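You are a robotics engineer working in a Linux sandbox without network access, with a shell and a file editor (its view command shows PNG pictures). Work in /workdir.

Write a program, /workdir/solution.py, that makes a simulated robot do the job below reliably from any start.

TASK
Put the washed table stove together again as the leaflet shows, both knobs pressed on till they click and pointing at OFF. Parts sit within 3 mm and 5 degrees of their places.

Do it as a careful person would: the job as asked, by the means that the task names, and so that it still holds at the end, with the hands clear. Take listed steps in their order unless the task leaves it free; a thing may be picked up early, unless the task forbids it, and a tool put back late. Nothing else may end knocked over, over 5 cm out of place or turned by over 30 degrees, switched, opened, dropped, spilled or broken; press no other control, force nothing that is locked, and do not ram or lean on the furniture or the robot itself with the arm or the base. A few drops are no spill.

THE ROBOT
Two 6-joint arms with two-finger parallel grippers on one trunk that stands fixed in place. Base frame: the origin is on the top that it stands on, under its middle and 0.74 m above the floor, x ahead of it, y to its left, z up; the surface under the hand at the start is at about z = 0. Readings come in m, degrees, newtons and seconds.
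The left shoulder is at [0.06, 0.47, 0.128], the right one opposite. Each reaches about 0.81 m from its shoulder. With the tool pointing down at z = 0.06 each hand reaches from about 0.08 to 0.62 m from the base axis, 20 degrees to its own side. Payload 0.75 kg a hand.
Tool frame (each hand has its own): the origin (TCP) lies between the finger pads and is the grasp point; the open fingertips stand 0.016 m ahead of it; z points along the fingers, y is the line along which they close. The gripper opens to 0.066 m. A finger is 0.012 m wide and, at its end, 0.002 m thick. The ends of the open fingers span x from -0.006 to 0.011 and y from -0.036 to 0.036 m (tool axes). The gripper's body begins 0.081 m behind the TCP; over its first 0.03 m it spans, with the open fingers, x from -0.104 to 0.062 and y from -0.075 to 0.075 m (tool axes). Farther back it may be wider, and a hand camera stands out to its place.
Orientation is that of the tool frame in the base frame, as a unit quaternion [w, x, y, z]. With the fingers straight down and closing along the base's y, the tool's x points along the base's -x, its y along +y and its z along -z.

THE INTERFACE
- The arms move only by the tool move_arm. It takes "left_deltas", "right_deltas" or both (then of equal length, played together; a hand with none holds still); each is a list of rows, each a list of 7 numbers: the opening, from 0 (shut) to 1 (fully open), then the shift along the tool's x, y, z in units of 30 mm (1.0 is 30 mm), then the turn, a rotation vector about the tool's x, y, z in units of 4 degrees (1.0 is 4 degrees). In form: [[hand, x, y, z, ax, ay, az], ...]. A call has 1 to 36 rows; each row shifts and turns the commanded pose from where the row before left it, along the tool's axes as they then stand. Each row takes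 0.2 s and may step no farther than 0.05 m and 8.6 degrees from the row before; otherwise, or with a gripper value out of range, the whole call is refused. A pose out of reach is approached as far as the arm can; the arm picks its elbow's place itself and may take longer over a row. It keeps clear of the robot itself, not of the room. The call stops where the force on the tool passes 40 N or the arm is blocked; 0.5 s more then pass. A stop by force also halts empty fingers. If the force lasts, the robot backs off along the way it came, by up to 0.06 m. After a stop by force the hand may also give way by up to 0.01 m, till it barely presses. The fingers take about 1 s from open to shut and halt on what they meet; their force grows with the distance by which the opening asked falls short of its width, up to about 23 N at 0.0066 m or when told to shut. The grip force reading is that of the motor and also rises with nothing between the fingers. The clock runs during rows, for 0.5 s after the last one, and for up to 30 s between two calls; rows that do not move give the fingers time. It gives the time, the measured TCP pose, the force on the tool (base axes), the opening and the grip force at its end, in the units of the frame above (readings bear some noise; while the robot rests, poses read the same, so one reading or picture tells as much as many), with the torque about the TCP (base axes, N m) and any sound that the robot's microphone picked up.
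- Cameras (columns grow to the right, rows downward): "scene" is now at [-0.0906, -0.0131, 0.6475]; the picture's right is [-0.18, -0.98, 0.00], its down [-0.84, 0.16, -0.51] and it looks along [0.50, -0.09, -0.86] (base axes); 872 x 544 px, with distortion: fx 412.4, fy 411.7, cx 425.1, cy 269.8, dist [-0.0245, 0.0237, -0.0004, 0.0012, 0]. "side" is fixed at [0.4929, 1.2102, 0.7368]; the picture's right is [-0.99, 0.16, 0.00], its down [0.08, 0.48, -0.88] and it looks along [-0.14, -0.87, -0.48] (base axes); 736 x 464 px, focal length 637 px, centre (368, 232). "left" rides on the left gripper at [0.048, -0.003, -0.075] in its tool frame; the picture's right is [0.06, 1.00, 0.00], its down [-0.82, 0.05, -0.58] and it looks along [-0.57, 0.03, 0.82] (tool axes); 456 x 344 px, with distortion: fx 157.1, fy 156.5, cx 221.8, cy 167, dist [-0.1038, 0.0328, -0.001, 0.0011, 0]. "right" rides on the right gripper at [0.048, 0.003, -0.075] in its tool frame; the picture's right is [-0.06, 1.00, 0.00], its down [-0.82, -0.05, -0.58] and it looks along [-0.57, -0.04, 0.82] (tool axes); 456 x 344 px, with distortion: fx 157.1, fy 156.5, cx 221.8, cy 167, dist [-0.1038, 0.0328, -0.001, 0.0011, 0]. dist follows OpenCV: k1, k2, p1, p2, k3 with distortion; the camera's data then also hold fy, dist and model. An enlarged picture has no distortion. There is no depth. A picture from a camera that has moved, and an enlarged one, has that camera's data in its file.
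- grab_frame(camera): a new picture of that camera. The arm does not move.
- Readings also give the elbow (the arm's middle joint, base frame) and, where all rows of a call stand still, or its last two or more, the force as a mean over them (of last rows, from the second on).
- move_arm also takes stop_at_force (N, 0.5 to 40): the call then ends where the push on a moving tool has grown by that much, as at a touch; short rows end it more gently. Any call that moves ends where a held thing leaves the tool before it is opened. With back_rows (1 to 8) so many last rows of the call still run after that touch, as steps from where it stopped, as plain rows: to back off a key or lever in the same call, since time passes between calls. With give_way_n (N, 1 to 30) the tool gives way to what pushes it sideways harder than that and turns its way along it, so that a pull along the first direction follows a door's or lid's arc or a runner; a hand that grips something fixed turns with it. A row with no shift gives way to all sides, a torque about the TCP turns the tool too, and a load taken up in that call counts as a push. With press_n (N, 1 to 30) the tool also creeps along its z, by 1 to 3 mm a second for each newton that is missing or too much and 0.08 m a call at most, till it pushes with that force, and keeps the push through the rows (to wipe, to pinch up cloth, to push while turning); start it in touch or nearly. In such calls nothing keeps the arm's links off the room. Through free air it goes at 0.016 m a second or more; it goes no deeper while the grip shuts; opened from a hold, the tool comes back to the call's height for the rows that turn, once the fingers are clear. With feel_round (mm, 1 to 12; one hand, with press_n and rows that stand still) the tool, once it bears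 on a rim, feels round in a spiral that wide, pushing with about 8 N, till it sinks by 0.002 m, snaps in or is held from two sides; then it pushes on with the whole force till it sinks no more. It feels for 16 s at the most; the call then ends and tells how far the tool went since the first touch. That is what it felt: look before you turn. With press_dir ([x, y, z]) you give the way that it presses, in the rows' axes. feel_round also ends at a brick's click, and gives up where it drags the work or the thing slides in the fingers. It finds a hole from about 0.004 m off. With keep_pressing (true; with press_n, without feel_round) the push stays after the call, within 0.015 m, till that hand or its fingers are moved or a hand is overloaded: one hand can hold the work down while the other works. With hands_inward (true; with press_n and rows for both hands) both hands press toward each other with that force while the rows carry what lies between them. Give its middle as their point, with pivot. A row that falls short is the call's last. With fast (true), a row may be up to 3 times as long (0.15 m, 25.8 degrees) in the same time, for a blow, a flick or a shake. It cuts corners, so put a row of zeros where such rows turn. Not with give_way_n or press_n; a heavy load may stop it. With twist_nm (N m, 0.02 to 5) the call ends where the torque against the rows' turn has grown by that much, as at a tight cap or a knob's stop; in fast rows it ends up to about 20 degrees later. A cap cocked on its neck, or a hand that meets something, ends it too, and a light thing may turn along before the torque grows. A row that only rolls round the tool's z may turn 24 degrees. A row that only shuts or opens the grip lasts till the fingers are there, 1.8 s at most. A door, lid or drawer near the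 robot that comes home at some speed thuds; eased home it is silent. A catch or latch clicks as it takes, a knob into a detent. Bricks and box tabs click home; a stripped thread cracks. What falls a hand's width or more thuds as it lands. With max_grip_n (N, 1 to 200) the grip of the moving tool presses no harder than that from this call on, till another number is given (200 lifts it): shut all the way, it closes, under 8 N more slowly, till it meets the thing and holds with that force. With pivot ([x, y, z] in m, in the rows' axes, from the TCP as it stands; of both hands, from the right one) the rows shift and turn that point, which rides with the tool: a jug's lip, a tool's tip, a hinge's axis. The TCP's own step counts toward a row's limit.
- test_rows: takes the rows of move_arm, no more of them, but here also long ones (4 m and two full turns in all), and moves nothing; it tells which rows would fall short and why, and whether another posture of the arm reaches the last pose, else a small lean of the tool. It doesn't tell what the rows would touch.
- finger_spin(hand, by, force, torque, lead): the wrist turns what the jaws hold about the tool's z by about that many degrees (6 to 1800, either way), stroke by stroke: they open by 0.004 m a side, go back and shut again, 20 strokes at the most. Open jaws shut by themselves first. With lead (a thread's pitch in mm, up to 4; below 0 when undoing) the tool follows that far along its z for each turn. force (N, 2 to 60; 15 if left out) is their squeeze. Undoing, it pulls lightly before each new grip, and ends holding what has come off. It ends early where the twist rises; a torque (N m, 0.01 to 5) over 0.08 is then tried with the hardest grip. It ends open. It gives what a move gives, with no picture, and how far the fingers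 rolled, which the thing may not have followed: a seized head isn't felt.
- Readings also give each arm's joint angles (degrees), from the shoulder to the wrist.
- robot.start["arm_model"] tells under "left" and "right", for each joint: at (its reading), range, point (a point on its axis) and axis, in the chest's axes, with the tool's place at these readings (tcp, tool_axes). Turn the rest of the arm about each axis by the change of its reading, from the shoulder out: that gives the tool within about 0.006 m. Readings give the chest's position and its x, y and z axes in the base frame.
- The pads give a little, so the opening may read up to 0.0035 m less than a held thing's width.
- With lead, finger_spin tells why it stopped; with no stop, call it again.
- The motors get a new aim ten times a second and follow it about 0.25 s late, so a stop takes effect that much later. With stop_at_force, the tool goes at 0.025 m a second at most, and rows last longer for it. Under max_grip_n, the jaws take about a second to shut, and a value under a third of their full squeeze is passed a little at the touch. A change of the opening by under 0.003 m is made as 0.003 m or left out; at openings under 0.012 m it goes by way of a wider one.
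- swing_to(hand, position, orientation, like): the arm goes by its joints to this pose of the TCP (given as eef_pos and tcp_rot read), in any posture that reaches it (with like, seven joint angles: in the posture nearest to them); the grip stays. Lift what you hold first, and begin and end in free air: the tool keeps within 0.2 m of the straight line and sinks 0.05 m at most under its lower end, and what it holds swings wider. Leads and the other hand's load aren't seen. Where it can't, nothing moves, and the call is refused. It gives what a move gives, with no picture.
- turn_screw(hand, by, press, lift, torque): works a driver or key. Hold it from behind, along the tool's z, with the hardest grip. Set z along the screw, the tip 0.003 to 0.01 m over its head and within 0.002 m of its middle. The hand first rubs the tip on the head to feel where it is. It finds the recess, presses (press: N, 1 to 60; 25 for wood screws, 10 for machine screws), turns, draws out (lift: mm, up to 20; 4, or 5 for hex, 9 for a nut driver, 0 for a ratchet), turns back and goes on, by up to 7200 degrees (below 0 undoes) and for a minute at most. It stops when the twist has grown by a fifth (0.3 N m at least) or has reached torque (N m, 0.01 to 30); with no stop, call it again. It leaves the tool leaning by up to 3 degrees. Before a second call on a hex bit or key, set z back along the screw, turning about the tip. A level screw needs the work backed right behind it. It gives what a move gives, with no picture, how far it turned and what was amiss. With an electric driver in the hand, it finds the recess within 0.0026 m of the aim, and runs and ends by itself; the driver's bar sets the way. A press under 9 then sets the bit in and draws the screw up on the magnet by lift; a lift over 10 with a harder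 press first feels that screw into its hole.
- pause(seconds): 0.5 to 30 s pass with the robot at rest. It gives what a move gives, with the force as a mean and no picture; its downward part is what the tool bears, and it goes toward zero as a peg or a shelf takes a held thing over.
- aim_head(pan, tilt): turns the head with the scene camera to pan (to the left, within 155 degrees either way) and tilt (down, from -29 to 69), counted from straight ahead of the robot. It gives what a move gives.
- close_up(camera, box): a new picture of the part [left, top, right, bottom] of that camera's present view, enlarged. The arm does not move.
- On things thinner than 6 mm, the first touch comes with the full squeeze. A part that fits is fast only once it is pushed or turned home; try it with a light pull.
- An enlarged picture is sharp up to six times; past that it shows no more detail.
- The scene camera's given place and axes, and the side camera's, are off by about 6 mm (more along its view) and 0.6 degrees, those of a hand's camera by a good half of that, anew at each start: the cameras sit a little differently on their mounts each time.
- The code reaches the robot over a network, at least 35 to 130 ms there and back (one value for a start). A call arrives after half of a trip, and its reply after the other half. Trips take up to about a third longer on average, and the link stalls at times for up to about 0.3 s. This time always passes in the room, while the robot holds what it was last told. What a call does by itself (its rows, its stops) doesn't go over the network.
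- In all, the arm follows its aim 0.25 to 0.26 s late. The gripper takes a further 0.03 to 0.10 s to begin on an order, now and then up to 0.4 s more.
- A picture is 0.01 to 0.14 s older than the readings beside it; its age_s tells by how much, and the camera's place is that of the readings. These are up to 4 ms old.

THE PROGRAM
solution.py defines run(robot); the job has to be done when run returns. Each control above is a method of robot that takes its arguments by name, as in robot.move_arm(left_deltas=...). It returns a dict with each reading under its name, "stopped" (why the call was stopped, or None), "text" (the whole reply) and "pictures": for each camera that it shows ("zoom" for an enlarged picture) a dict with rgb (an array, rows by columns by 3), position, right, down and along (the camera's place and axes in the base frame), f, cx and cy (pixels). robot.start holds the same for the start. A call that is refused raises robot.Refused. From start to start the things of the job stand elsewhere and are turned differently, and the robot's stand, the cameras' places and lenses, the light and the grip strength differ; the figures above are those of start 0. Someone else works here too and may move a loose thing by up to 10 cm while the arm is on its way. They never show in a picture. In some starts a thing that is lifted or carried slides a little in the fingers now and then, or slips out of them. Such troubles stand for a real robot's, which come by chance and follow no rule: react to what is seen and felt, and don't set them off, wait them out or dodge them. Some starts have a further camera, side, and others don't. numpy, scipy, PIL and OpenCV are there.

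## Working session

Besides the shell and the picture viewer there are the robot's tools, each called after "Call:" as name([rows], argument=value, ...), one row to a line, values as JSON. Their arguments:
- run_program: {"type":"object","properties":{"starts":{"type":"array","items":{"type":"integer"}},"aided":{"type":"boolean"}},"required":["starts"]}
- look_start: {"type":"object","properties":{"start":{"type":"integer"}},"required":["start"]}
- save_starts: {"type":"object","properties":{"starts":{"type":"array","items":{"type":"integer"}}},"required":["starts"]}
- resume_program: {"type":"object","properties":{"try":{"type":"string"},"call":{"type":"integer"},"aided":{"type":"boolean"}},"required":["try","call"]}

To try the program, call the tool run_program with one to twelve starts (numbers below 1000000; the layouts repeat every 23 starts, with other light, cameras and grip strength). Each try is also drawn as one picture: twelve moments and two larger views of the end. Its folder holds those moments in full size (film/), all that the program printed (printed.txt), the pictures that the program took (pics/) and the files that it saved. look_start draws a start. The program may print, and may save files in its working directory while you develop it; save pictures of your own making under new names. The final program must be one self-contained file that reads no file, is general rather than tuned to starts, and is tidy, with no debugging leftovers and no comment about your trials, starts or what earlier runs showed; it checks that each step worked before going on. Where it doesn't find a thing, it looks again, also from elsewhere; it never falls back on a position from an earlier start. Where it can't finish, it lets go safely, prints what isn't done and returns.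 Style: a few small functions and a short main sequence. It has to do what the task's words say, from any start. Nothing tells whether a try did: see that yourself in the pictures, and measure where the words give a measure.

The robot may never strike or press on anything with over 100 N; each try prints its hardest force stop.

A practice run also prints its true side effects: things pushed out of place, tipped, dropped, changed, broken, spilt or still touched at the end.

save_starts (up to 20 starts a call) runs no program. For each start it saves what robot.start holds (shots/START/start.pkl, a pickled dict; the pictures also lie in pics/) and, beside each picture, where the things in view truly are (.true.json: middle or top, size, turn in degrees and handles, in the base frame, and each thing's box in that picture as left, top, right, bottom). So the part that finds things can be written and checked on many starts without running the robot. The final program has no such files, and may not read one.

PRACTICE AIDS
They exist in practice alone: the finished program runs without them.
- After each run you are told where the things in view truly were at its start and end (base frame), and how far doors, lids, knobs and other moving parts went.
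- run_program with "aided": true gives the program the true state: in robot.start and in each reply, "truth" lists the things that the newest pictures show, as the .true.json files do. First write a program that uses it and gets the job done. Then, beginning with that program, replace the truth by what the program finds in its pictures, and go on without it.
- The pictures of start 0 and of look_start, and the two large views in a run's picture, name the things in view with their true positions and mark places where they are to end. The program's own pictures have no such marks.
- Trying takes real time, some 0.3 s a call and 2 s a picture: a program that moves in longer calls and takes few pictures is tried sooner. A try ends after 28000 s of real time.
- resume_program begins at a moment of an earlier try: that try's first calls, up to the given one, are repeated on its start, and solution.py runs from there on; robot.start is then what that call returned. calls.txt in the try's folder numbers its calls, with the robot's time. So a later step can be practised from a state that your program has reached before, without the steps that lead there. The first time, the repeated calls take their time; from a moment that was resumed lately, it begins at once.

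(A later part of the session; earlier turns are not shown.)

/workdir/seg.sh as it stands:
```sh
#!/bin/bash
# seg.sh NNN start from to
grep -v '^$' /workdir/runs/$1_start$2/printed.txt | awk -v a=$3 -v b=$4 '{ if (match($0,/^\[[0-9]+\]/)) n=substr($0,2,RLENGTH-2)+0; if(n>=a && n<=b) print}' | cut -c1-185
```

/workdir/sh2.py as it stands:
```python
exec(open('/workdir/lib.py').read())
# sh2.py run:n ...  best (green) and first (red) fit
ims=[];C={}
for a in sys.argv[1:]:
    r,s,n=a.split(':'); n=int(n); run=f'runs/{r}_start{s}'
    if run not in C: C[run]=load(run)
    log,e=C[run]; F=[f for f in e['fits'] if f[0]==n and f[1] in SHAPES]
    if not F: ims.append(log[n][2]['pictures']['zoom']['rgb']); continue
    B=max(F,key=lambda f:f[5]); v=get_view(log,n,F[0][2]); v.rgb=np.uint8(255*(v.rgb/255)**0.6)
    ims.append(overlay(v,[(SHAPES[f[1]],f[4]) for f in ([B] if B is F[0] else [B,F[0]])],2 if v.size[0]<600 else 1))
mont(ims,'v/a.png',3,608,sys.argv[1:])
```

```bash
cd /workdir; for s in 73 74 75 76 77 78; do echo "## $s"; grep -E 'FLIPPED|NOW|test skip|Looking|====.*cap|DONE|Error|!!|see .*cap' runs/021_start$s/printed.txt | cut -c1-170 | head -60; done | awk '{print}' | head -230
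```

```text
## 73
[78]   see large flame cap 0.83 96 at [ 220  353    1] err [-0.4 -0.6  0.6] tilt 0.3/0
[78]   see large flame cap^ 0.54 57 at [ 219  353    0] err [-1.0 -1.2 -0.5] tilt 0.1/0
[80]   see large flame cap 0.34 39 at [  42  317    0] err [-178.4  -37.0    0.1] tilt 0.1/0
[80]   see large flame cap^ 0.26 28 at [  40  316    0] err [-180.5  -38.2    0.2] tilt 0.1/0
[82]   see large flame cap 0.16 18 at [  78  504    0] err [-142.2  149.9   -0.0] tilt 0.0/0
[82]   see large flame cap^ 0.12 13 at [  79  507    0] err [-140.7  152.7    0.3] tilt 0.1/0
[90]   see small flame cap 0.82 80 at [ 563 -363    0] err [-0.4  1.1  0.4] tilt 0.4/0
[90]   see small flame cap^ 0.58 51 at [ 561 -362    0] err [-2.0  1.9 -0.3] tilt 0.2/0
[92]   see small flame cap 0.32 31 at [ 277 -469    0] err [-286.2 -104.6   -0.3] tilt 0.0/0
[92]   see small flame cap^ 0.33 29 at [ 274 -467    0] err [-288.7 -102.7   -0.2] tilt 0.0/0
[94]   see small flame cap 0.51 50 at [ 341 -132   60] err [-222.3  231.6   60.0] tilt 0.1/0
[94]   see small flame cap^ 0.34 30 at [ 338 -132   60] err [-224.8  232.3   60.2] tilt 0.1/0
[130] ==== large flame cap^ left cost 3.0 grasp 7 seat 0 from [ 220.0  353.0    1.0] cpu 0.7
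[153] FLIPPED large flame cap
[220]   see large flame cap 0.34 39 at [425 461  -1] err [-4.8 -4.7 -0.5] tilt 0.2/180
[220]   see large flame cap^ 0.88 93 at [ 429  465    0] err [-0.7 -0.5 -0.3] tilt 0.2/180
[222]   see large flame cap 0.28 32 at [  41  318    0] err [-389.0 -148.3   -0.1] tilt 0.0/180
[222]   see large flame cap^ 0.28 30 at [  40  317    0] err [-390.0 -149.5    0.2] tilt 0.0/180
[224]   see large flame cap 0.21 24 at [  78  504    0] err [-352.2   38.4   -0.2] tilt 0.0/180
[224]   see large flame cap^ 0.11 12 at [  79  507    0] err [-350.9   41.3    0.3] tilt 0.1/180
[232]   see small flame cap 0.83 81 at [ 563 -363    0] err [-0.3  1.0  0.4] tilt 0.3/0
[232]   see small flame cap^ 0.58 51 at [ 561 -362    0] err [-1.9  1.8 -0.3] tilt 0.2/0
[234]   see small flame cap 0.38 37 at [ 277 -469    0] err [-286.4 -104.7   -0.2] tilt 0.1/0
[234]   see small flame cap^ 0.33 29 at [ 274 -467    0] err [-288.7 -102.6   -0.2] tilt 0.0/0
[236]   see small flame cap 0.50 49 at [ 341 -132   60] err [-222.3  231.6   60.1] tilt 0.1/0
[236]   see small flame cap^ 0.35 31 at [ 338 -132   60] err [-224.9  232.2   60.3] tilt 0.1/0
[252] NOW [('large flame cap', True), ('small flame cap', False)] [('large flame cap', 180), ('small flame cap', 0)]
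[252] ==== small flame cap^ right cost 4.6 grasp 7 seat 0 from [ 563.0 -363.0    0.0] cpu 0.5
[275] FLIPPED small flame cap
[342]   see large flame cap 0.37 42 at [427 463  -1] err [-3.4 -2.6 -1.1] tilt 0.2/180
[342]   see large flame cap^ 0.86 91 at [ 429  466    0] err [-0.7 -0.5 -0.3] tilt 0.2/180
[344]   see large flame cap 0.27 31 at [  41  317    0] err [-389.2 -148.6    0.2] tilt 0.0/180
[344]   see large flame cap^ 0.29 31 at [  40  317    0] err [-389.9 -149.4    0.0] tilt 0.0/180
[346]   see large flame cap 0.23 27 at [ 350 -560    0] err [  -79.7 -1026.0     0.0] tilt 0.2/180
[346]   see large flame cap^ 0.25 27 at [ 350 -552    0] err [  -80.1 -1017.8    -0.2] tilt 0.1/180
[354]   see small flame cap 0.31 30 at [ 277 -469    0] err [-79.1  90.4  -0.3] tilt 0.0/180
[354]   see small flame cap^ 0.31 27 at [ 274 -467    0] err [-81.8  92.0  -0.0] tilt 0.1/180
[356]   see small flame cap 0.36 35 at [ 353 -554    0] err [-3.0  4.6 -0.3] tilt 0.2/180
[356]   see small flame cap^ 0.95 84 at [ 355 -558    0] err [-0.6  1.4  0.3] tilt 0.0/180
[358]   see small flame cap 0.38 37 at [ 340 -133   60] err [-15.6 426.1  60.2] tilt 0.0/180
[358]   see small flame cap^ 0.34 30 at [ 338 -132   60] err [-17.9 427.2  60.2] tilt 0.1/180
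[374] NOW [('large flame cap', True), ('small flame cap', True)] [('large flame cap', 180), ('small flame cap', 180)]
[494] ==== large flame cap^ left cost 7.0 grasp 7 seat 0 from [429.0 466.0  -0.0] cpu 0.7
Looking again: the large flame cap had to be tipped over.
[575]   see large flame cap 0.82 94 at [ 432  461    0] err [-0.4 -0.2  0.4] tilt 0.4/0
[575]   see large flame cap^ 0.56 59 at [ 430  460    0] err [-1.6 -1.1 -0.5] tilt 0.1/0
[577]   see large flame cap 0.26 30 at [ 350 -560    0] err [  -81.8 -1020.7     0.0] tilt 0.1/0
[577]   see large flame cap^ 0.23 24 at [ 350 -552    0] err [  -82.0 -1012.9    -0.2] tilt 0.1/0
[579]   see large flame cap 0.22 25 at [  77  504    0] err [-354.6   43.3    0.1] tilt 0.0/0
[579]   see large flame cap^ 0.10 11 at [  80  508    0] err [-352.4   46.8    0.1] tilt 0.0/0
[581]   see small flame cap 0.22 13 at [ 336   52   60] err [-20.2 611.2  59.9] tilt 0.0/180
[581]   see small flame cap^ 0.17 9 at [ 339   52   60] err [-17.4 611.3  60.1] tilt 0.0/180
[583]   see small flame cap 0.36 35 at [ 353 -554    0] err [-3.0  4.5 -0.3] tilt 0.3/180
[583]   see small flame cap^ 0.98 86 at [ 355 -558    0] err [-0.6  1.4  0.3] tilt 0.0/180
[585]   see small flame cap 0.27 16 at [ 340 -134   60] err [-15.8 425.3  59.8] tilt 0.0/180
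[585]   see small flame cap^ 0.34 18 at [ 346 -134   60] err [ -9.9 425.1  60.4] tilt 0.0/180
[595] ==== large flame cap left cost 1.4 grasp 0 seat 0 from [ 432.0  461.0    0.0] cpu 0.6
[623] ==== small flame cap^ right cost 3.2 grasp 7 seat 0 from [ 355.0 -558.0    0.0] cpu 0.6
Looking again: the small flame cap had to be tipped over.
[705]   see small flame cap 0.80 78 at [ 364 -568    0] err [-0.5  1.2  0.1] tilt 0.2/0
## 74
[78]   see large flame cap 0.83 95 at [ 323  362    1] err [-1.2  0.5  0.6] tilt 0.4/0
[78]   see large flame cap^ 0.55 58 at [ 322  361    0] err [-2.0 -0.1 -0.4] tilt 0.1/0
[80]   see large flame cap 0.34 39 at [ 457  155    0] err [ 132.8 -205.7   -0.1] tilt 0.1/0
[80]   see large flame cap^ 0.23 24 at [ 455  155    0] err [ 130.6 -206.2   -0.0] tilt 0.1/0
[82]   see large flame cap 0.17 19 at [ 201 -422    0] err [-123.3 -783.0    0.1] tilt 0.0/0
[82]   see large flame cap^ 0.16 17 at [ 200 -424    0] err [-123.9 -784.9    0.2] tilt 0.0/0
[90]   see small flame cap 0.80 78 at [ 497 -288    1] err [-1.4  1.0  0.5] tilt 0.3/0
[90]   see small flame cap^ 0.57 50 at [ 495 -287    0] err [-2.8  1.6 -0.2] tilt 0.1/0
[92]   see small flame cap 0.19 19 at [180 -91  59] err [-317.9  197.7   59.4] tilt 0.0/0
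[92]   see small flame cap^ 0.26 23 at [184 -92  60] err [-313.8  196.8   60.0] tilt 0.0/0
[94]   see small flame cap 0.40 39 at [374 -79  60] err [-123.9  210.0   60.4] tilt 0.0/0
[94]   see small flame cap^ 0.36 32 at [373 -79  60] err [-125.4  210.1   60.3] tilt 0.0/0
[130] ==== large flame cap^ left cost 3.0 grasp 7 seat 0 from [ 323.0  362.0    1.0] cpu 0.7
[153] FLIPPED large flame cap
[220]   see large flame cap 0.83 95 at [ 378  208    1] err [-0.4  0.5  1.3] tilt 0.4/180
[220]   see large flame cap^ 0.97 103 at [ 377  207    0] err [-1.0  0.3 -0.1] tilt 0.1/180
[222]   see large flame cap 0.22 25 at [ 448  152    0] err [ 69.7 -54.7  -0.2] tilt 0.1/180
[222]   see large flame cap^ 0.26 28 at [ 454  155    1] err [ 76.1 -52.4   0.6] tilt 0.1/180
[224]   see large flame cap 0.17 20 at [ 133 -437    0] err [-244.7 -644.1   -0.0] tilt 0.0/180
[224]   see large flame cap^ 0.08 9 at [ 134 -437    0] err [-244.1 -643.9   -0.2] tilt 0.0/180
[232]   see small flame cap 0.82 80 at [ 497 -288    1] err [-1.5  1.0  0.5] tilt 0.3/0
[232]   see small flame cap^ 0.57 50 at [ 495 -287    0] err [-2.8  1.6 -0.2] tilt 0.1/0
[234]   see small flame cap 0.38 37 at [186 -93  60] err [-312.5  195.6   60.4] tilt 0.0/0
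[234]   see small flame cap^ 0.30 26 at [184 -92  60] err [-314.0  197.0   60.1] tilt 0.1/0
[236]   see small flame cap 0.40 39 at [374 -79  61] err [-124.0  209.9   60.6] tilt 0.0/0
[236]   see small flame cap^ 0.38 33 at [373 -79  60] err [-125.4  210.1   60.3] tilt 0.0/0
[252] NOW [('large flame cap', True), ('small flame cap', False)] [('large flame cap', 180), ('small flame cap', 0)]
[252] ==== small flame cap^ right cost 6.3 grasp 7 seat 0 from [ 497.0 -288.0    1.0] cpu 0.6
[275] FLIPPED small flame cap
[342]   see large flame cap 0.83 95 at [ 378  208    1] err [-0.2  0.5  1.3] tilt 0.4/180
[342]   see large flame cap^ 0.96 102 at [ 377  207    0] err [-0.9  0.3 -0.1] tilt 0.1/180
[344]   see large flame cap 0.09 10 at [ 417  335    0] err [ 38.6 128.2  -0.0] tilt 0.0/180
[344]   see large flame cap^ 0.09 10 at [ 416  340    0] err [  37.8  132.9    0.1] tilt 0.0/180
[346]   see large flame cap 0.29 33 at [ 310 -581    0] err [ -68.4 -787.9   -0.2] tilt 0.1/180
[346]   see large flame cap^ 0.28 30 at [ 310 -575    0] err [ -68.3 -782.2   -0.1] tilt 0.2/180
[354]   see small flame cap 0.26 25 at [181 -92  60] err [-133.6  491.3   60.0] tilt 0.0/180
[354]   see small flame cap^ 0.27 24 at [184 -92  60] err [-130.9  490.9   60.1] tilt 0.0/180
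[356]   see small flame cap 0.30 29 at [ 312 -579    0] err [-3.2  4.5 -0.3] tilt 0.2/180
[356]   see small flame cap^ 0.89 78 at [ 315 -581    0] err [-0.5  1.7  0.4] tilt 0.0/180
[358]   see small flame cap 0.27 26 at [ 191 -422    0] err [-124.0  161.2    0.2] tilt 0.0/180
[358]   see small flame cap^ 0.18 16 at [ 189 -408   -1] err [-125.9  175.4   -0.9] tilt 0.0/180
[374] NOW [('large flame cap', True), ('small flame cap', True)] [('large flame cap', 180), ('small flame cap', 180)]
[494] ==== large flame cap^ left cost 4.6 grasp 7 seat 0 from [377.0 207.0  -0.0] cpu 0.6
Looking again: the large flame cap had to be tipped over.
[574]   see large flame cap 0.84 97 at [ 235  165    1] err [-1.5 -0.3  0.7] tilt 0.3/0
[574]   see large flame cap^ 0.54 57 at [235 165  -1] err [-2.1 -0.5 -0.5] tilt 0.1/0
[576]   see large flame cap 0.20 14 at [371 -78  60] err [ 133.7 -242.7   59.8] tilt 0.0/0
[576]   see large flame cap^ 0.16 10 at [373 -79  60] err [ 136.4 -243.6   60.1] tilt 0.0/0
[578]   see large flame cap 0.23 26 at [ 309 -583    0] err [  72.1 -748.0    0.0] tilt 0.1/0
[578]   see large flame cap^ 0.29 31 at [ 310 -575    0] err [  72.6 -740.2   -0.2] tilt 0.2/0
[580]   see small flame cap 0.56 33 at [188 -94  60] err [-127.3  488.6   60.1] tilt 0.0/180
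[580]   see small flame cap^ 0.47 25 at [187 -94  60] err [-128.2  488.9   59.9] tilt 0.0/180
[582]   see small flame cap 0.24 14 at [363 -77  60] err [  48.3  505.8   59.9] tilt 0.0/180
[582]   see small flame cap^ 0.19 10 at [366 -78  60] err [  50.6  504.8   60.1] tilt 0.0/180
[584]   see small flame cap 0.33 32 at [ 312 -577    0] err [-2.7  5.9 -0.1] tilt 0.2/180
[584]   see small flame cap^ 0.93 82 at [ 314 -581    0] err [-0.6  1.8  0.4] tilt 0.0/180
[594] ==== large flame cap left cost 3.3 grasp 2 seat 0 from [ 235.0  165.0    1.0] cpu 0.6
[632] ==== small flame cap^ right cost 2.9 grasp 7 seat 0 from [ 314.0 -581.0    0.0] cpu 0.7
Looking again: the small flame cap had to be tipped over.
[712]   see small flame cap 0.49 29 at [188 -94  60] err [-166.3  499.7   60.1] tilt 0.0/0
## 75
[76]   see large flame cap 0.37 43 at [ 151  190    0] err [-474.6  -92.8   -0.2] tilt 0.0/0
[76]   see large flame cap^ 0.30 32 at [ 150  190    0] err [-476.0  -92.7   -0.1] tilt 0.0/0
[78]   see large flame cap 0.82 94 at [ 626  284    0] err [-0.5  0.7  0.4] tilt 0.4/0
[78]   see large flame cap^ 0.57 60 at [ 624  283    0] err [-2.1  0.1 -0.4] tilt 0.2/0
[80]   see large flame cap 0.12 14 at [ 287 -638    0] err [-339.3 -920.7   -0.2] tilt 0.2/0
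[80]   see large flame cap^ 0.17 18 at [ 281 -644    0] err [-345.0 -926.7    0.2] tilt 0.1/0
[88]   see small flame cap 0.81 79 at [ 610 -571    0] err [-0.1  1.6  0.3] tilt 0.3/0
[88]   see small flame cap^ 0.58 51 at [ 608 -570    0] err [-1.8  2.8 -0.4] tilt 0.2/0
[90]   see small flame cap 0.37 36 at [ 314 -235   60] err [-296.4  337.9   60.4] tilt 0.0/0
[90]   see small flame cap^ 0.35 31 at [ 312 -234   60] err [-297.9  338.6   60.4] tilt 0.0/0
[92]   see small flame cap 0.24 24 at [ 644 -362    0] err [ 34.3 211.0  -0.3] tilt 0.1/0
[92]   see small flame cap^ 0.22 19 at [ 642 -361   -1] err [ 31.6 211.7  -0.7] tilt 0.0/0
[128] ==== large flame cap^ left cost 4.1 grasp 7 seat 0 from [ 626.0  284.0    0.0] cpu 0.6
[133] test skip the large flame cap is not where it was
[198]   see large flame cap 0.33 38 at [ 151  190    0] err [-538.0  -46.6   -0.1] tilt 0.0/0
[198]   see large flame cap^ 0.28 30 at [ 150  190    0] err [-539.0  -47.1   -0.1] tilt 0.0/0
[200]   see large flame cap 0.82 88 at [ 688  238    0] err [-0.8  0.9  0.2] tilt 0.4/0
[200]   see large flame cap^ 0.54 55 at [ 686  237    0] err [-2.6  0.4 -0.5] tilt 0.2/0
[202]   see large flame cap 0.25 29 at [ 310 -227   60] err [-378.6 -464.3   59.8] tilt 0.0/0
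[202]   see large flame cap^ 0.13 14 at [ 308 -229   60] err [-381.2 -466.3   59.7] tilt 0.0/0
[210]   see small flame cap 0.82 80 at [ 610 -571    0] err [-0.1  1.6  0.3] tilt 0.3/0
[210]   see small flame cap^ 0.58 51 at [ 608 -570    0] err [-1.9  2.8 -0.4] tilt 0.2/0
[212]   see small flame cap 0.27 26 at [ 120 -234   60] err [-489.5  338.7   60.3] tilt 0.0/0
[212]   see small flame cap^ 0.28 25 at [ 124 -235   60] err [-486.4  337.9   60.3] tilt 0.1/0
[214]   see small flame cap 0.36 35 at [ 314 -235   60] err [-296.4  337.8   60.4] tilt 0.0/0
[214]   see small flame cap^ 0.33 29 at [ 312 -235   60] err [-297.8  338.4   60.3] tilt 0.0/0
[230] NOW [('large flame cap', False), ('small flame cap', False)] [('large flame cap', 0), ('small flame cap', 0)]
[230] ==== small flame cap^ right cost 5.0 grasp 7 seat 0 from [ 610.0 -571.0    0.0] cpu 0.6
[242] test skip there is no room to tip the small flame cap over
[315]   see large flame cap 0.42 48 at [ 151  190    0] err [-537.7  -46.7    0.0] tilt 0.0/0
[315]   see large flame cap^ 0.30 32 at [ 150  189    0] err [-538.8  -47.6    0.0] tilt 0.1/0
[317]   see large flame cap 0.81 87 at [ 688  238    0] err [-0.6  1.0  0.2] tilt 0.4/0
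[317]   see large flame cap^ 0.53 54 at [ 686  237    0] err [-2.6  0.5 -0.5] tilt 0.2/0
[319]   see large flame cap 0.12 14 at [ 377  157    0] err [-312.2  -80.1   -0.3] tilt 0.0/0
[319]   see large flame cap^ 0.14 15 at [ 379  163    0] err [-309.9  -74.2    0.1] tilt 0.0/0
[327]   see small flame cap 0.81 79 at [ 480 -277    1] err [-0.6  0.9  0.6] tilt 0.3/0
[327]   see small flame cap^ 0.57 50 at [ 479 -276    0] err [-1.9  1.5 -0.1] tilt 0.2/0
[329]   see small flame cap 0.37 36 at [ 314 -235   60] err [-167.4   42.9   60.5] tilt 0.0/0
[329]   see small flame cap^ 0.35 31 at [ 312 -234   60] err [-168.8   43.6   60.4] tilt 0.0/0
[331]   see small flame cap 0.18 18 at [ 645 -307    0] err [164.5 -28.6  -0.2] tilt 0.1/0
[331]   see small flame cap^ 0.20 18 at [ 649 -307    0] err [167.9 -28.9   0.3] tilt 0.0/0
[347] NOW [('large flame cap', False), ('small flame cap', False)] [('large flame cap', 0), ('small flame cap', 0)]
[467] ==== large flame cap left cost 10.6 grasp 2 seat None from [ 688.0  238.0    0.0] cpu 2.4
[489] ==== large flame cap right cost 1.3 grasp 0 seat 0 from [ 180.0   20.0    0.0] cpu 0.7
[517] ==== small flame cap right cost 0.9 grasp 0 seat 0 from [ 480.0 -277.0    1.0] cpu 0.6
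[545] DONE
## 76
[76]   see large flame cap 0.83 95 at [ 210  372    1] err [-1.1 -1.1  0.6] tilt 0.3/0
[76]   see large flame cap^ 0.56 59 at [209 371  -1] err [-1.7 -1.7 -0.5] tilt 0.1/0
[78]   see large flame cap 0.23 26 at [  52  223    0] err [-159.2 -149.6    0.3] tilt 0.1/0
[78]   see large flame cap^ 0.24 25 at [  51  223    0] err [-159.7 -150.3    0.1] tilt 0.0/0
[80]   see large flame cap 0.23 26 at [ 333    8   60] err [ 122.0 -365.2   59.7] tilt 0.1/0
[80]   see large flame cap^ 0.17 18 at [ 334    8   60] err [ 123.1 -364.9   59.9] tilt 0.0/0
[88]   see small flame cap 0.81 79 at [ 309 -544    0] err [-1.7  0.5  0.4] tilt 0.3/0
[88]   see small flame cap^ 0.56 49 at [ 308 -543    0] err [-2.7  1.7 -0.2] tilt 0.1/0
[90]   see small flame cap 0.42 41 at [ 335 -182   60] err [  24.2  363.0   60.2] tilt 0.1/0
[90]   see small flame cap^ 0.25 22 at [ 333 -182   60] err [  22.2  362.6   60.3] tilt 0.2/0
[92]   see small flame cap 0.34 33 at [ 278 -332    0] err [-33.2 212.7   0.2] tilt 0.1/0
[92]   see small flame cap^ 0.28 25 at [ 284 -336    1] err [-27.2 208.9   0.7] tilt 0.0/0
[128] ==== large flame cap^ left cost 4.6 grasp 7 seat 0 from [ 210.0  372.0    1.0] cpu 0.8
[151] FLIPPED large flame cap
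[216]   see large flame cap 0.81 93 at [ 448  402    1] err [-0.4 -0.4  0.7] tilt 0.3/180
[216]   see large flame cap^ 0.94 100 at [ 447  401    0] err [-1.4 -1.1 -0.3] tilt 0.1/180
[218]   see large flame cap 0.30 34 at [  52  223    0] err [-396.0 -178.9    0.5] tilt 0.1/180
[218]   see large flame cap^ 0.33 35 at [  51  223    0] err [-396.5 -179.3    0.1] tilt 0.0/180
[220]   see large flame cap 0.22 25 at [ 333    8   60] err [-114.9 -394.2   59.7] tilt 0.1/180
[220]   see large flame cap^ 0.14 15 at [ 334    8   60] err [-114.1 -394.0   59.9] tilt 0.0/180
[228]   see small flame cap 0.80 78 at [ 309 -545    0] err [-1.6  0.5  0.4] tilt 0.3/0
[228]   see small flame cap^ 0.55 48 at [ 308 -543    0] err [-2.7  1.8 -0.2] tilt 0.1/0
[230]   see small flame cap 0.41 40 at [ 335 -182   60] err [  24.3  362.9   60.2] tilt 0.1/0
[230]   see small flame cap^ 0.27 24 at [ 333 -183   60] err [  22.3  362.5   60.3] tilt 0.2/0
[232]   see small flame cap 0.31 30 at [ 278 -332    0] err [-33.3 212.6   0.1] tilt 0.1/0
[232]   see small flame cap^ 0.30 26 at [ 284 -336    1] err [-27.3 208.8   0.6] tilt 0.0/0
[248] NOW [('large flame cap', True), ('small flame cap', False)] [('large flame cap', 180), ('small flame cap', 0)]
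[248] ==== small flame cap^ right cost 2.8 grasp 7 seat 0 from [ 309.0 -545.0    0.0] cpu 0.5
[271] FLIPPED small flame cap
[336]   see large flame cap 0.80 92 at [ 448  402    1] err [-0.4 -0.4  0.7] tilt 0.3/180
[336]   see large flame cap^ 0.93 99 at [ 447  401    0] err [-1.4 -1.1 -0.3] tilt 0.1/180
[338]   see large flame cap 0.24 28 at [  52  223    0] err [-396.3 -179.5    0.2] tilt 0.1/180
[338]   see large flame cap^ 0.28 30 at [  51  222    0] err [-396.6 -179.8    0.4] tilt 0.0/180
[340]   see large flame cap 0.23 26 at [ 344 -597    0] err [-104.1 -999.4    0.2] tilt 0.1/180
[340]   see large flame cap^ 0.23 24 at [ 344 -588    0] err [-103.9 -990.4   -0.4] tilt 0.1/180
[348]   see small flame cap 0.42 41 at [ 347 -591    0] err [-4.3  3.9 -0.3] tilt 0.2/180
[348]   see small flame cap^ 0.98 86 at [ 350 -594    0] err [-1.5  0.9  0.5] tilt 0.1/180
[350]   see small flame cap 0.42 41 at [ 335 -182   60] err [-15.7 413.0  60.2] tilt 0.1/180
[350]   see small flame cap^ 0.27 24 at [ 333 -183   60] err [-17.7 412.5  60.3] tilt 0.2/180
[352]   see small flame cap 0.38 37 at [ 340    2   61] err [-11.5 597.1  60.5] tilt 0.1/180
[352]   see small flame cap^ 0.33 29 at [ 338    2   60] err [-12.8 597.1  60.3] tilt 0.1/180
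[368] NOW [('large flame cap', True), ('small flame cap', True)] [('large flame cap', 180), ('small flame cap', 180)]
Looking again: the large burner crown is not where it was.
[492]   see large flame cap 0.80 92 at [ 448  402    1] err [-0.4 -0.5  0.8] tilt 0.3/180
[492]   see large flame cap^ 0.93 99 at [ 447  401    0] err [-1.4 -1.1 -0.3] tilt 0.1/180
[494]   see large flame cap 0.33 38 at [ 125  192    0] err [-323.1 -210.4    0.1] tilt 0.1/180
[494]   see large flame cap^ 0.24 25 at [ 123  192    0] err [-324.8 -209.8    0.2] tilt 0.0/180
[496]   see large flame cap 0.25 29 at [ 345 -596    0] err [-103.5 -997.9   -0.0] tilt 0.1/180
[496]   see large flame cap^ 0.20 21 at [ 345 -588    0] err [-103.3 -990.0   -0.3] tilt 0.1/180
[504]   see small flame cap 0.44 43 at [ 336 -184   60] err [-15.4 410.7  60.2] tilt 0.1/180
[504]   see small flame cap^ 0.33 29 at [ 334 -184   60] err [-16.7 411.2  59.8] tilt 0.1/180
[506]   see small flame cap 0.39 38 at [ 347 -591    0] err [-4.2  3.7 -0.4] tilt 0.2/180
[506]   see small flame cap^ 0.99 87 at [ 350 -594    0] err [-1.3  0.8  0.4] tilt 0.0/180
[508]   see small flame cap 0.34 33 at [ 278 -332    0] err [-73.2 262.7   0.1] tilt 0.1/180
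[508]   see small flame cap^ 0.25 22 at [ 283 -336    1] err [-67.5 258.8   0.6] tilt 0.0/180
[582] ==== large flame cap^ left cost 3.5 grasp 7 seat 0 from [447.0 401.0  -0.0] cpu 0.7
Looking again: the large flame cap had to be tipped over.
[662]   see large flame cap 0.84 97 at [ 187  230    1] err [-0.9 -1.2  0.6] tilt 0.3/0
[662]   see large flame cap^ 0.54 57 at [187 229  -1] err [-1.4 -1.5 -0.6] tilt 0.0/0
[664]   see large flame cap 0.17 12 at [ 337    5   60] err [ 149.2 -226.4   59.8] tilt 0.0/0
```

```bash
cd /workdir && for s in 77 78; do echo "## $s"; grep -E 'FLIPPED|NOW|test skip|Looking|====.*cap|DONE|Error|!!|FAILED' runs/021_start$s/printed.txt | cut -c1-170 | head -60; done; ./seg.sh 021 75 228 250
```

```text
## 77
[128] ==== large flame cap^ left cost 3.3 grasp 7 seat 0 from [ 371.0  334.0    0.0] cpu 0.8
[151] FLIPPED large flame cap
[248] NOW [('large flame cap', True), ('small flame cap', False)] [('large flame cap', 180), ('small flame cap', 0)]
[248] ==== small flame cap^ right cost 11.0 grasp 0 seat None from [ 534.0 -433.0    0.0] cpu 3.2
[344] NOW [('large flame cap', True), ('small flame cap', False)] [('large flame cap', 180), ('small flame cap', 0)]
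[465] ==== large flame cap^ left cost 3.4 grasp 7 seat 0 from [363.0 378.0  -0.0] cpu 0.6
Looking again: the large flame cap had to be tipped over.
[565] ==== large flame cap left cost 4.0 grasp 2 seat 0 from [ 296.0  251.0    1.0] cpu 0.6
[593] ==== small flame cap right cost 1.2 grasp 1 seat 0 from [ 534.0 -433.0    0.0] cpu 0.7
[621] DONE
## 78
[128] ==== large flame cap^ left cost 6.1 grasp 7 seat 0 from [ 478.0  449.0    0.0] cpu 0.7
[152] FLIPPED large flame cap
[249] NOW [('large flame cap', True), ('small flame cap', False)] [('large flame cap', 180), ('small flame cap', 0)]
[249] ==== small flame cap^ right cost 11.4 grasp 0 seat None from [ 556.0 -415.0    0.0] cpu 2.4
[345] NOW [('large flame cap', True), ('small flame cap', False)] [('large flame cap', 180), ('small flame cap', 0)]
[465] ==== large flame cap^ left cost 3.4 grasp 7 seat 0 from [405.0 465.0  -0.0] cpu 0.6
[479] !! [] stopped in row 10 (left hand): the force on the tool passed its limit at 50 N (the readings are from after the stop); the commanded pose is now the measured o
Looking again: the left arm was held up (stopped in row 10 (left hand): the force on the tool passed its limit at 50 N (the readings are from after the stop); the command
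[563] ==== large flame cap^ left cost 3.3 grasp 7 seat 0 from [329.0 443.0  -0.0] cpu 0.7
Looking again: the large flame cap had to be tipped over.
[663] ==== large flame cap left cost 1.4 grasp 0 seat 0 from [ 404.0  461.0    0.0] cpu 0.6
[666]   approach large flame cap 0.35/0.33 [ 0.0  0.0  0.0  0.0 -0.0  0.0] at [ 404  461    0] err [-1.8 -1.8  0.4] tilt 0.3/0 FAILED
Looking again: the large flame cap is not where it was.
[743] ==== large flame cap left cost 1.8 grasp 1 seat 0 from [ 404.0  461.0    0.0] cpu 0.6
[771] ==== large flame cap left cost 1.4 grasp 1 seat 0 from [ 337.0   51.0   88.0] cpu 0.7
[774]   approach large flame cap 0.34/0.36 [ 0.0  0.0  0.0  0.0 -0.0 -0.0] at [ 337   51   88] err [-1.3 -0.4  0.6] tilt 15.3/0 FAILED
Looking again: the large flame cap is not where it was.
[851] ==== large flame cap left cost 2.9 grasp 0 seat 0 from [ 359.0   54.0   60.0] cpu 1.1
[854]   approach large flame cap 0.10/0.22 [ 0.0 -0.0  0.0  0.0  0.0  0.0] at [ 359   54   60] err [ 20.6   1.7 -27.1] tilt 0.1/0 FAILED
Looking again: the large flame cap is not where it was.
Looking again: no large flame cap is in sight and within reach.
    if len(s.log)>1000: raise RuntimeError('dev cap on calls')
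RuntimeError: dev cap on calls
[228]   see knob bezel 0.40 46 at [ 661 -183    0] err [ 284.6 -344.5    0.5] tilt 0.0/0
[230] SURVEY missing [] corner [ 775.0 -790.0] cpu 52
[230] NOW [('large flame cap', False), ('small flame cap', False)] [('large flame cap', 0), ('small flame cap', 0)]
[230] ==== small flame cap^ right cost 5.0 grasp 7 seat 0 from [ 610.0 -571.0    0.0] cpu 0.6
[233]   approach small flame cap 0.86*/0.86 [-4.4 -6.0 -0.7 -0.0 -0.1  0.0] at [ 605 -577    0] err [-4.6 -4.4 -0.4] tilt 0.4/0 
[235]   approach small flame cap 0.91*/0.92 [ 0.8  0.3 -0.2 -0.0 -0.0 -0.0] at [ 606 -577   -1] err [-3.8 -4.1 -0.6] tilt 0.4/0 
[238]     move 1 [ 0.6 -1.3  1.2] F [-10.3   2.9   5.0] w 65.9
[241]   hold small flame cap 0.93*/0.93/0.93/0.95/0.93/0.93/0.94 [ 0.7 -0.1  0.4 -0.0 -0.2 -0.0] at [ 606 -577   24] err [-3.5 -4.1  0.0] tilt 0.3/0 
[242] test skip there is no room to tip the small flame cap over
```

```bash
cd /workdir && ./seg.sh 021 78 465 482; ./seg.sh 021 78 660 668; ./seg.sh 021 78 743 776; ./seg.sh 021 78 776 860 | grep -E 'large flame|SURVEY'; python3 sh2.py 021:78:666 021:78:746 021:78:762 021:78:768 021:78:774 021:78:476
```

```text
[465] ==== large flame cap^ left cost 3.4 grasp 7 seat 0 from [405.0 465.0  -0.0] cpu 0.6
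[468]   approach large flame cap 0.93*/0.93 [ 3.0 -1.8  0.6 -0.1 -0.0  0.0] at [ 408  463    0] err [ 1.9 -3.5  0.3] tilt 0.1/180 
[470]   approach large flame cap 0.92*/0.93 [-0.2  0.3  0.4  0.0  0.1 -0.0] at [ 408  464    1] err [ 1.7 -3.2  0.7] tilt 0.0/180 
[473]     move 1 [ 1.2 -1.0  1.5] F [12.4 -3.1 -0.2] w 65.9
[476]   hold large flame cap 0.91*/0.91/0.91/0.91/0.91/0.91/0.91 [ 0.2 -0.0  0.1 -0.1  0.4 -0.1] at [ 405  464   24] err [ 1.7 -2.2  0.6] tilt 0.8/180 
[479] !! [] stopped in row 10 (left hand): the force on the tool passed its limit at 50 N (the readings are from after the stop); the commanded pose is now the measured one
Looking again: the left arm was held up (stopped in row 10 (left hand): the force on the tool passed its limit at 50 N (the readings are from after the stop); the commanded pose is now 
[661]   see knob bezel 0.35 41 at [ 582 -279    0] err [ 138.8  227.5    0.2] tilt 0.0/0
[663] SURVEY missing [] corner [ 720.0 -640.0] cpu 37
[663] ==== large flame cap left cost 1.4 grasp 0 seat 0 from [ 404.0  461.0    0.0] cpu 0.6
[666]   approach large flame cap 0.35/0.33 [ 0.0  0.0  0.0  0.0 -0.0  0.0] at [ 404  461    0] err [-1.8 -1.8  0.4] tilt 0.3/0 FAILED
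Looking again: the large flame cap is not where it was.
[743] SURVEY missing [] corner [ 720.0 -640.0] cpu 35
[743] ==== large flame cap left cost 1.8 grasp 1 seat 0 from [ 404.0  461.0    0.0] cpu 0.6
[746]   approach large flame cap 0.87*/0.65 [ 2.0 -0.8  0.1  0.2 -0.3  0.0] at [ 406  460    0] err [ 0.2 -2.6  0.5] tilt 0.7/0 
[748]   approach large flame cap 0.86*/0.86 [ 0.1 -0.1  0.1  0.1 -0.0  0.0] at [ 406  460    1] err [ 0.3 -2.8  0.6] tilt 0.8/0 
[751]     move 1 [ 0.3  0.8  0.4] F [-8.8 -0.5  5.7] w 65.9
[754]   hold large flame cap 0.81*/0.81/0.81/0.48/0.47/0.80/0.50 [-1.0  0.0  0.3 -0.1  0.1  0.0] at [ 407  461   26] err [ 0.6 -1.7  0.8] tilt 0.7/0 
[757]   hold large flame cap 0.83*/0.83/0.83/0.42/0.83/0.83/0.47 [-0.2  0.1  0.0  0.1  0.2 -0.0] at [ 325   65  137] err [-0.9  0.0  0.5] tilt 0.5/1 
[759]   fit stove 0.77 203 [-0.0  0.2 -0.0 -0.0  0.1  0.1] at [294 -40   0] -89.8
[759]   fit stove 0.77 202 [ 0.0  0.2  0.0 -0.0  0.1  0.1] at [294 -40   0] -89.8
[759]   fit stove 0.77 202 [ 0.0  0.2  0.0 -0.0  0.1  0.1] at [294 -40   0] -89.8
[761]   hold large flame cap 0.76*/0.76/0.76/0.28/0.56/0.61/0.47 [-0.1 -0.0  0.0  0.0  0.1 -0.0] at [ 337   52  102] err [-0.6 -0.9  0.2] tilt 0.0/0 
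[763]     move 2 [ 0.6 -0.0  0.4] F [ 1.8 -1.9  3.5] w 59.4
[764]     move 2 [ 0.8 -0.6  1.2] F [ 1.2 -2.3  3.8] w 59.4
[765]     move 3 [ 1.3 -1.1  2.7] F [-0.3  1.8  5.8] w 59.4
[766]     move 1 [ 1.3 -1.1  0.3] F [ 2.8 -3.4  4.8] w 59.4
[769]   rest large flame cap 0.27/0.35/0.47* [  2.1   1.1   0.5   8.4 -13.0   0.0] at [ 337   51   88] err [-1.3 -0.4  0.6] tilt 15.3/0 
[771] ==== large flame cap left cost 1.4 grasp 1 seat 0 from [ 337.0   51.0   88.0] cpu 0.7
[774]   approach large flame cap 0.34/0.36 [ 0.0  0.0  0.0  0.0 -0.0 -0.0] at [ 337   51   88] err [-1.3 -0.4  0.6] tilt 15.3/0 FAILED
Looking again: the large flame cap is not where it was.
[831]   see large flame cap 0.54 37 at [ 359   54   60] err [ 20.6   1.7 -27.1] tilt 0.1/0
[831]   see large flame cap^ 0.13 8 at [ 364   53   60] err [ 26.2   1.0 -26.8] tilt 0.0/0
[833]   see large flame cap 0.17 19 at [ 132 -439    0] err [-205.5 -490.6  -87.3] tilt 0.0/0
[833]   see large flame cap^ 0.08 8 at [ 132 -437    0] err [-206.1 -489.2  -87.3] tilt 0.0/0
[835]   see large flame cap 0.06 4 at [ 344   83   60] err [  6.0  31.5 -27.1] tilt 0.0/0
[835]   see large flame cap^ 0.03 2 at [ 345   81   60] err [  6.8  29.0 -27.0] tilt 0.0/0
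[851] SURVEY missing [] corner [ 720.0 -640.0] cpu 37
[851] ==== large flame cap left cost 2.9 grasp 0 seat 0 from [ 359.0   54.0   60.0] cpu 1.1
[854]   approach large flame cap 0.10/0.22 [ 0.0 -0.0  0.0  0.0  0.0  0.0] at [ 359   54   60] err [ 20.6   1.7 -27.1] tilt 0.1/0 FAILED
Looking again: the large flame cap is not where it was.Traceback (most recent call last):
  File "/workdir/sh2.py", line 8, in <module>
    if not F: ims.append(log[n][2]['pictures']['zoom']['rgb']); continue
                         ~~~~~~~~~~~~~~~~~~~~~^^^^^^^^
KeyError: 'zoom'
```

View /workdir/v/a.png

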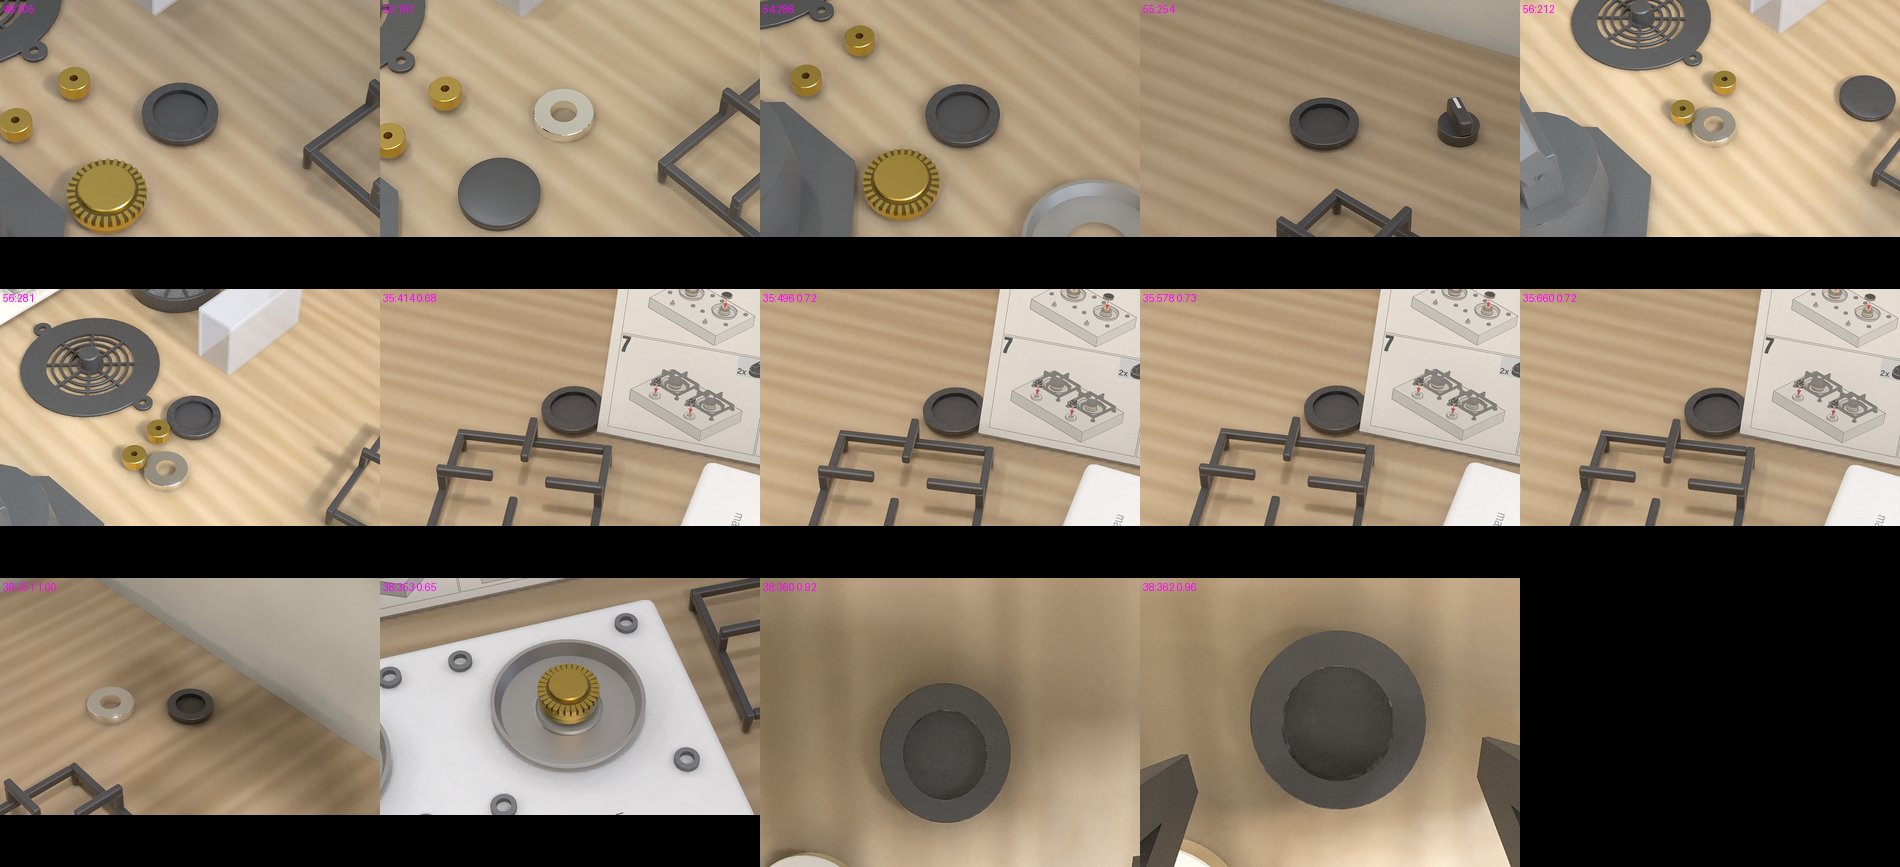

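```bash
cd /workdir && python3 sh2.py 021:78:666 021:78:746 021:78:761 021:78:769 021:78:774 021:78:831
```

```text
(no output)
```

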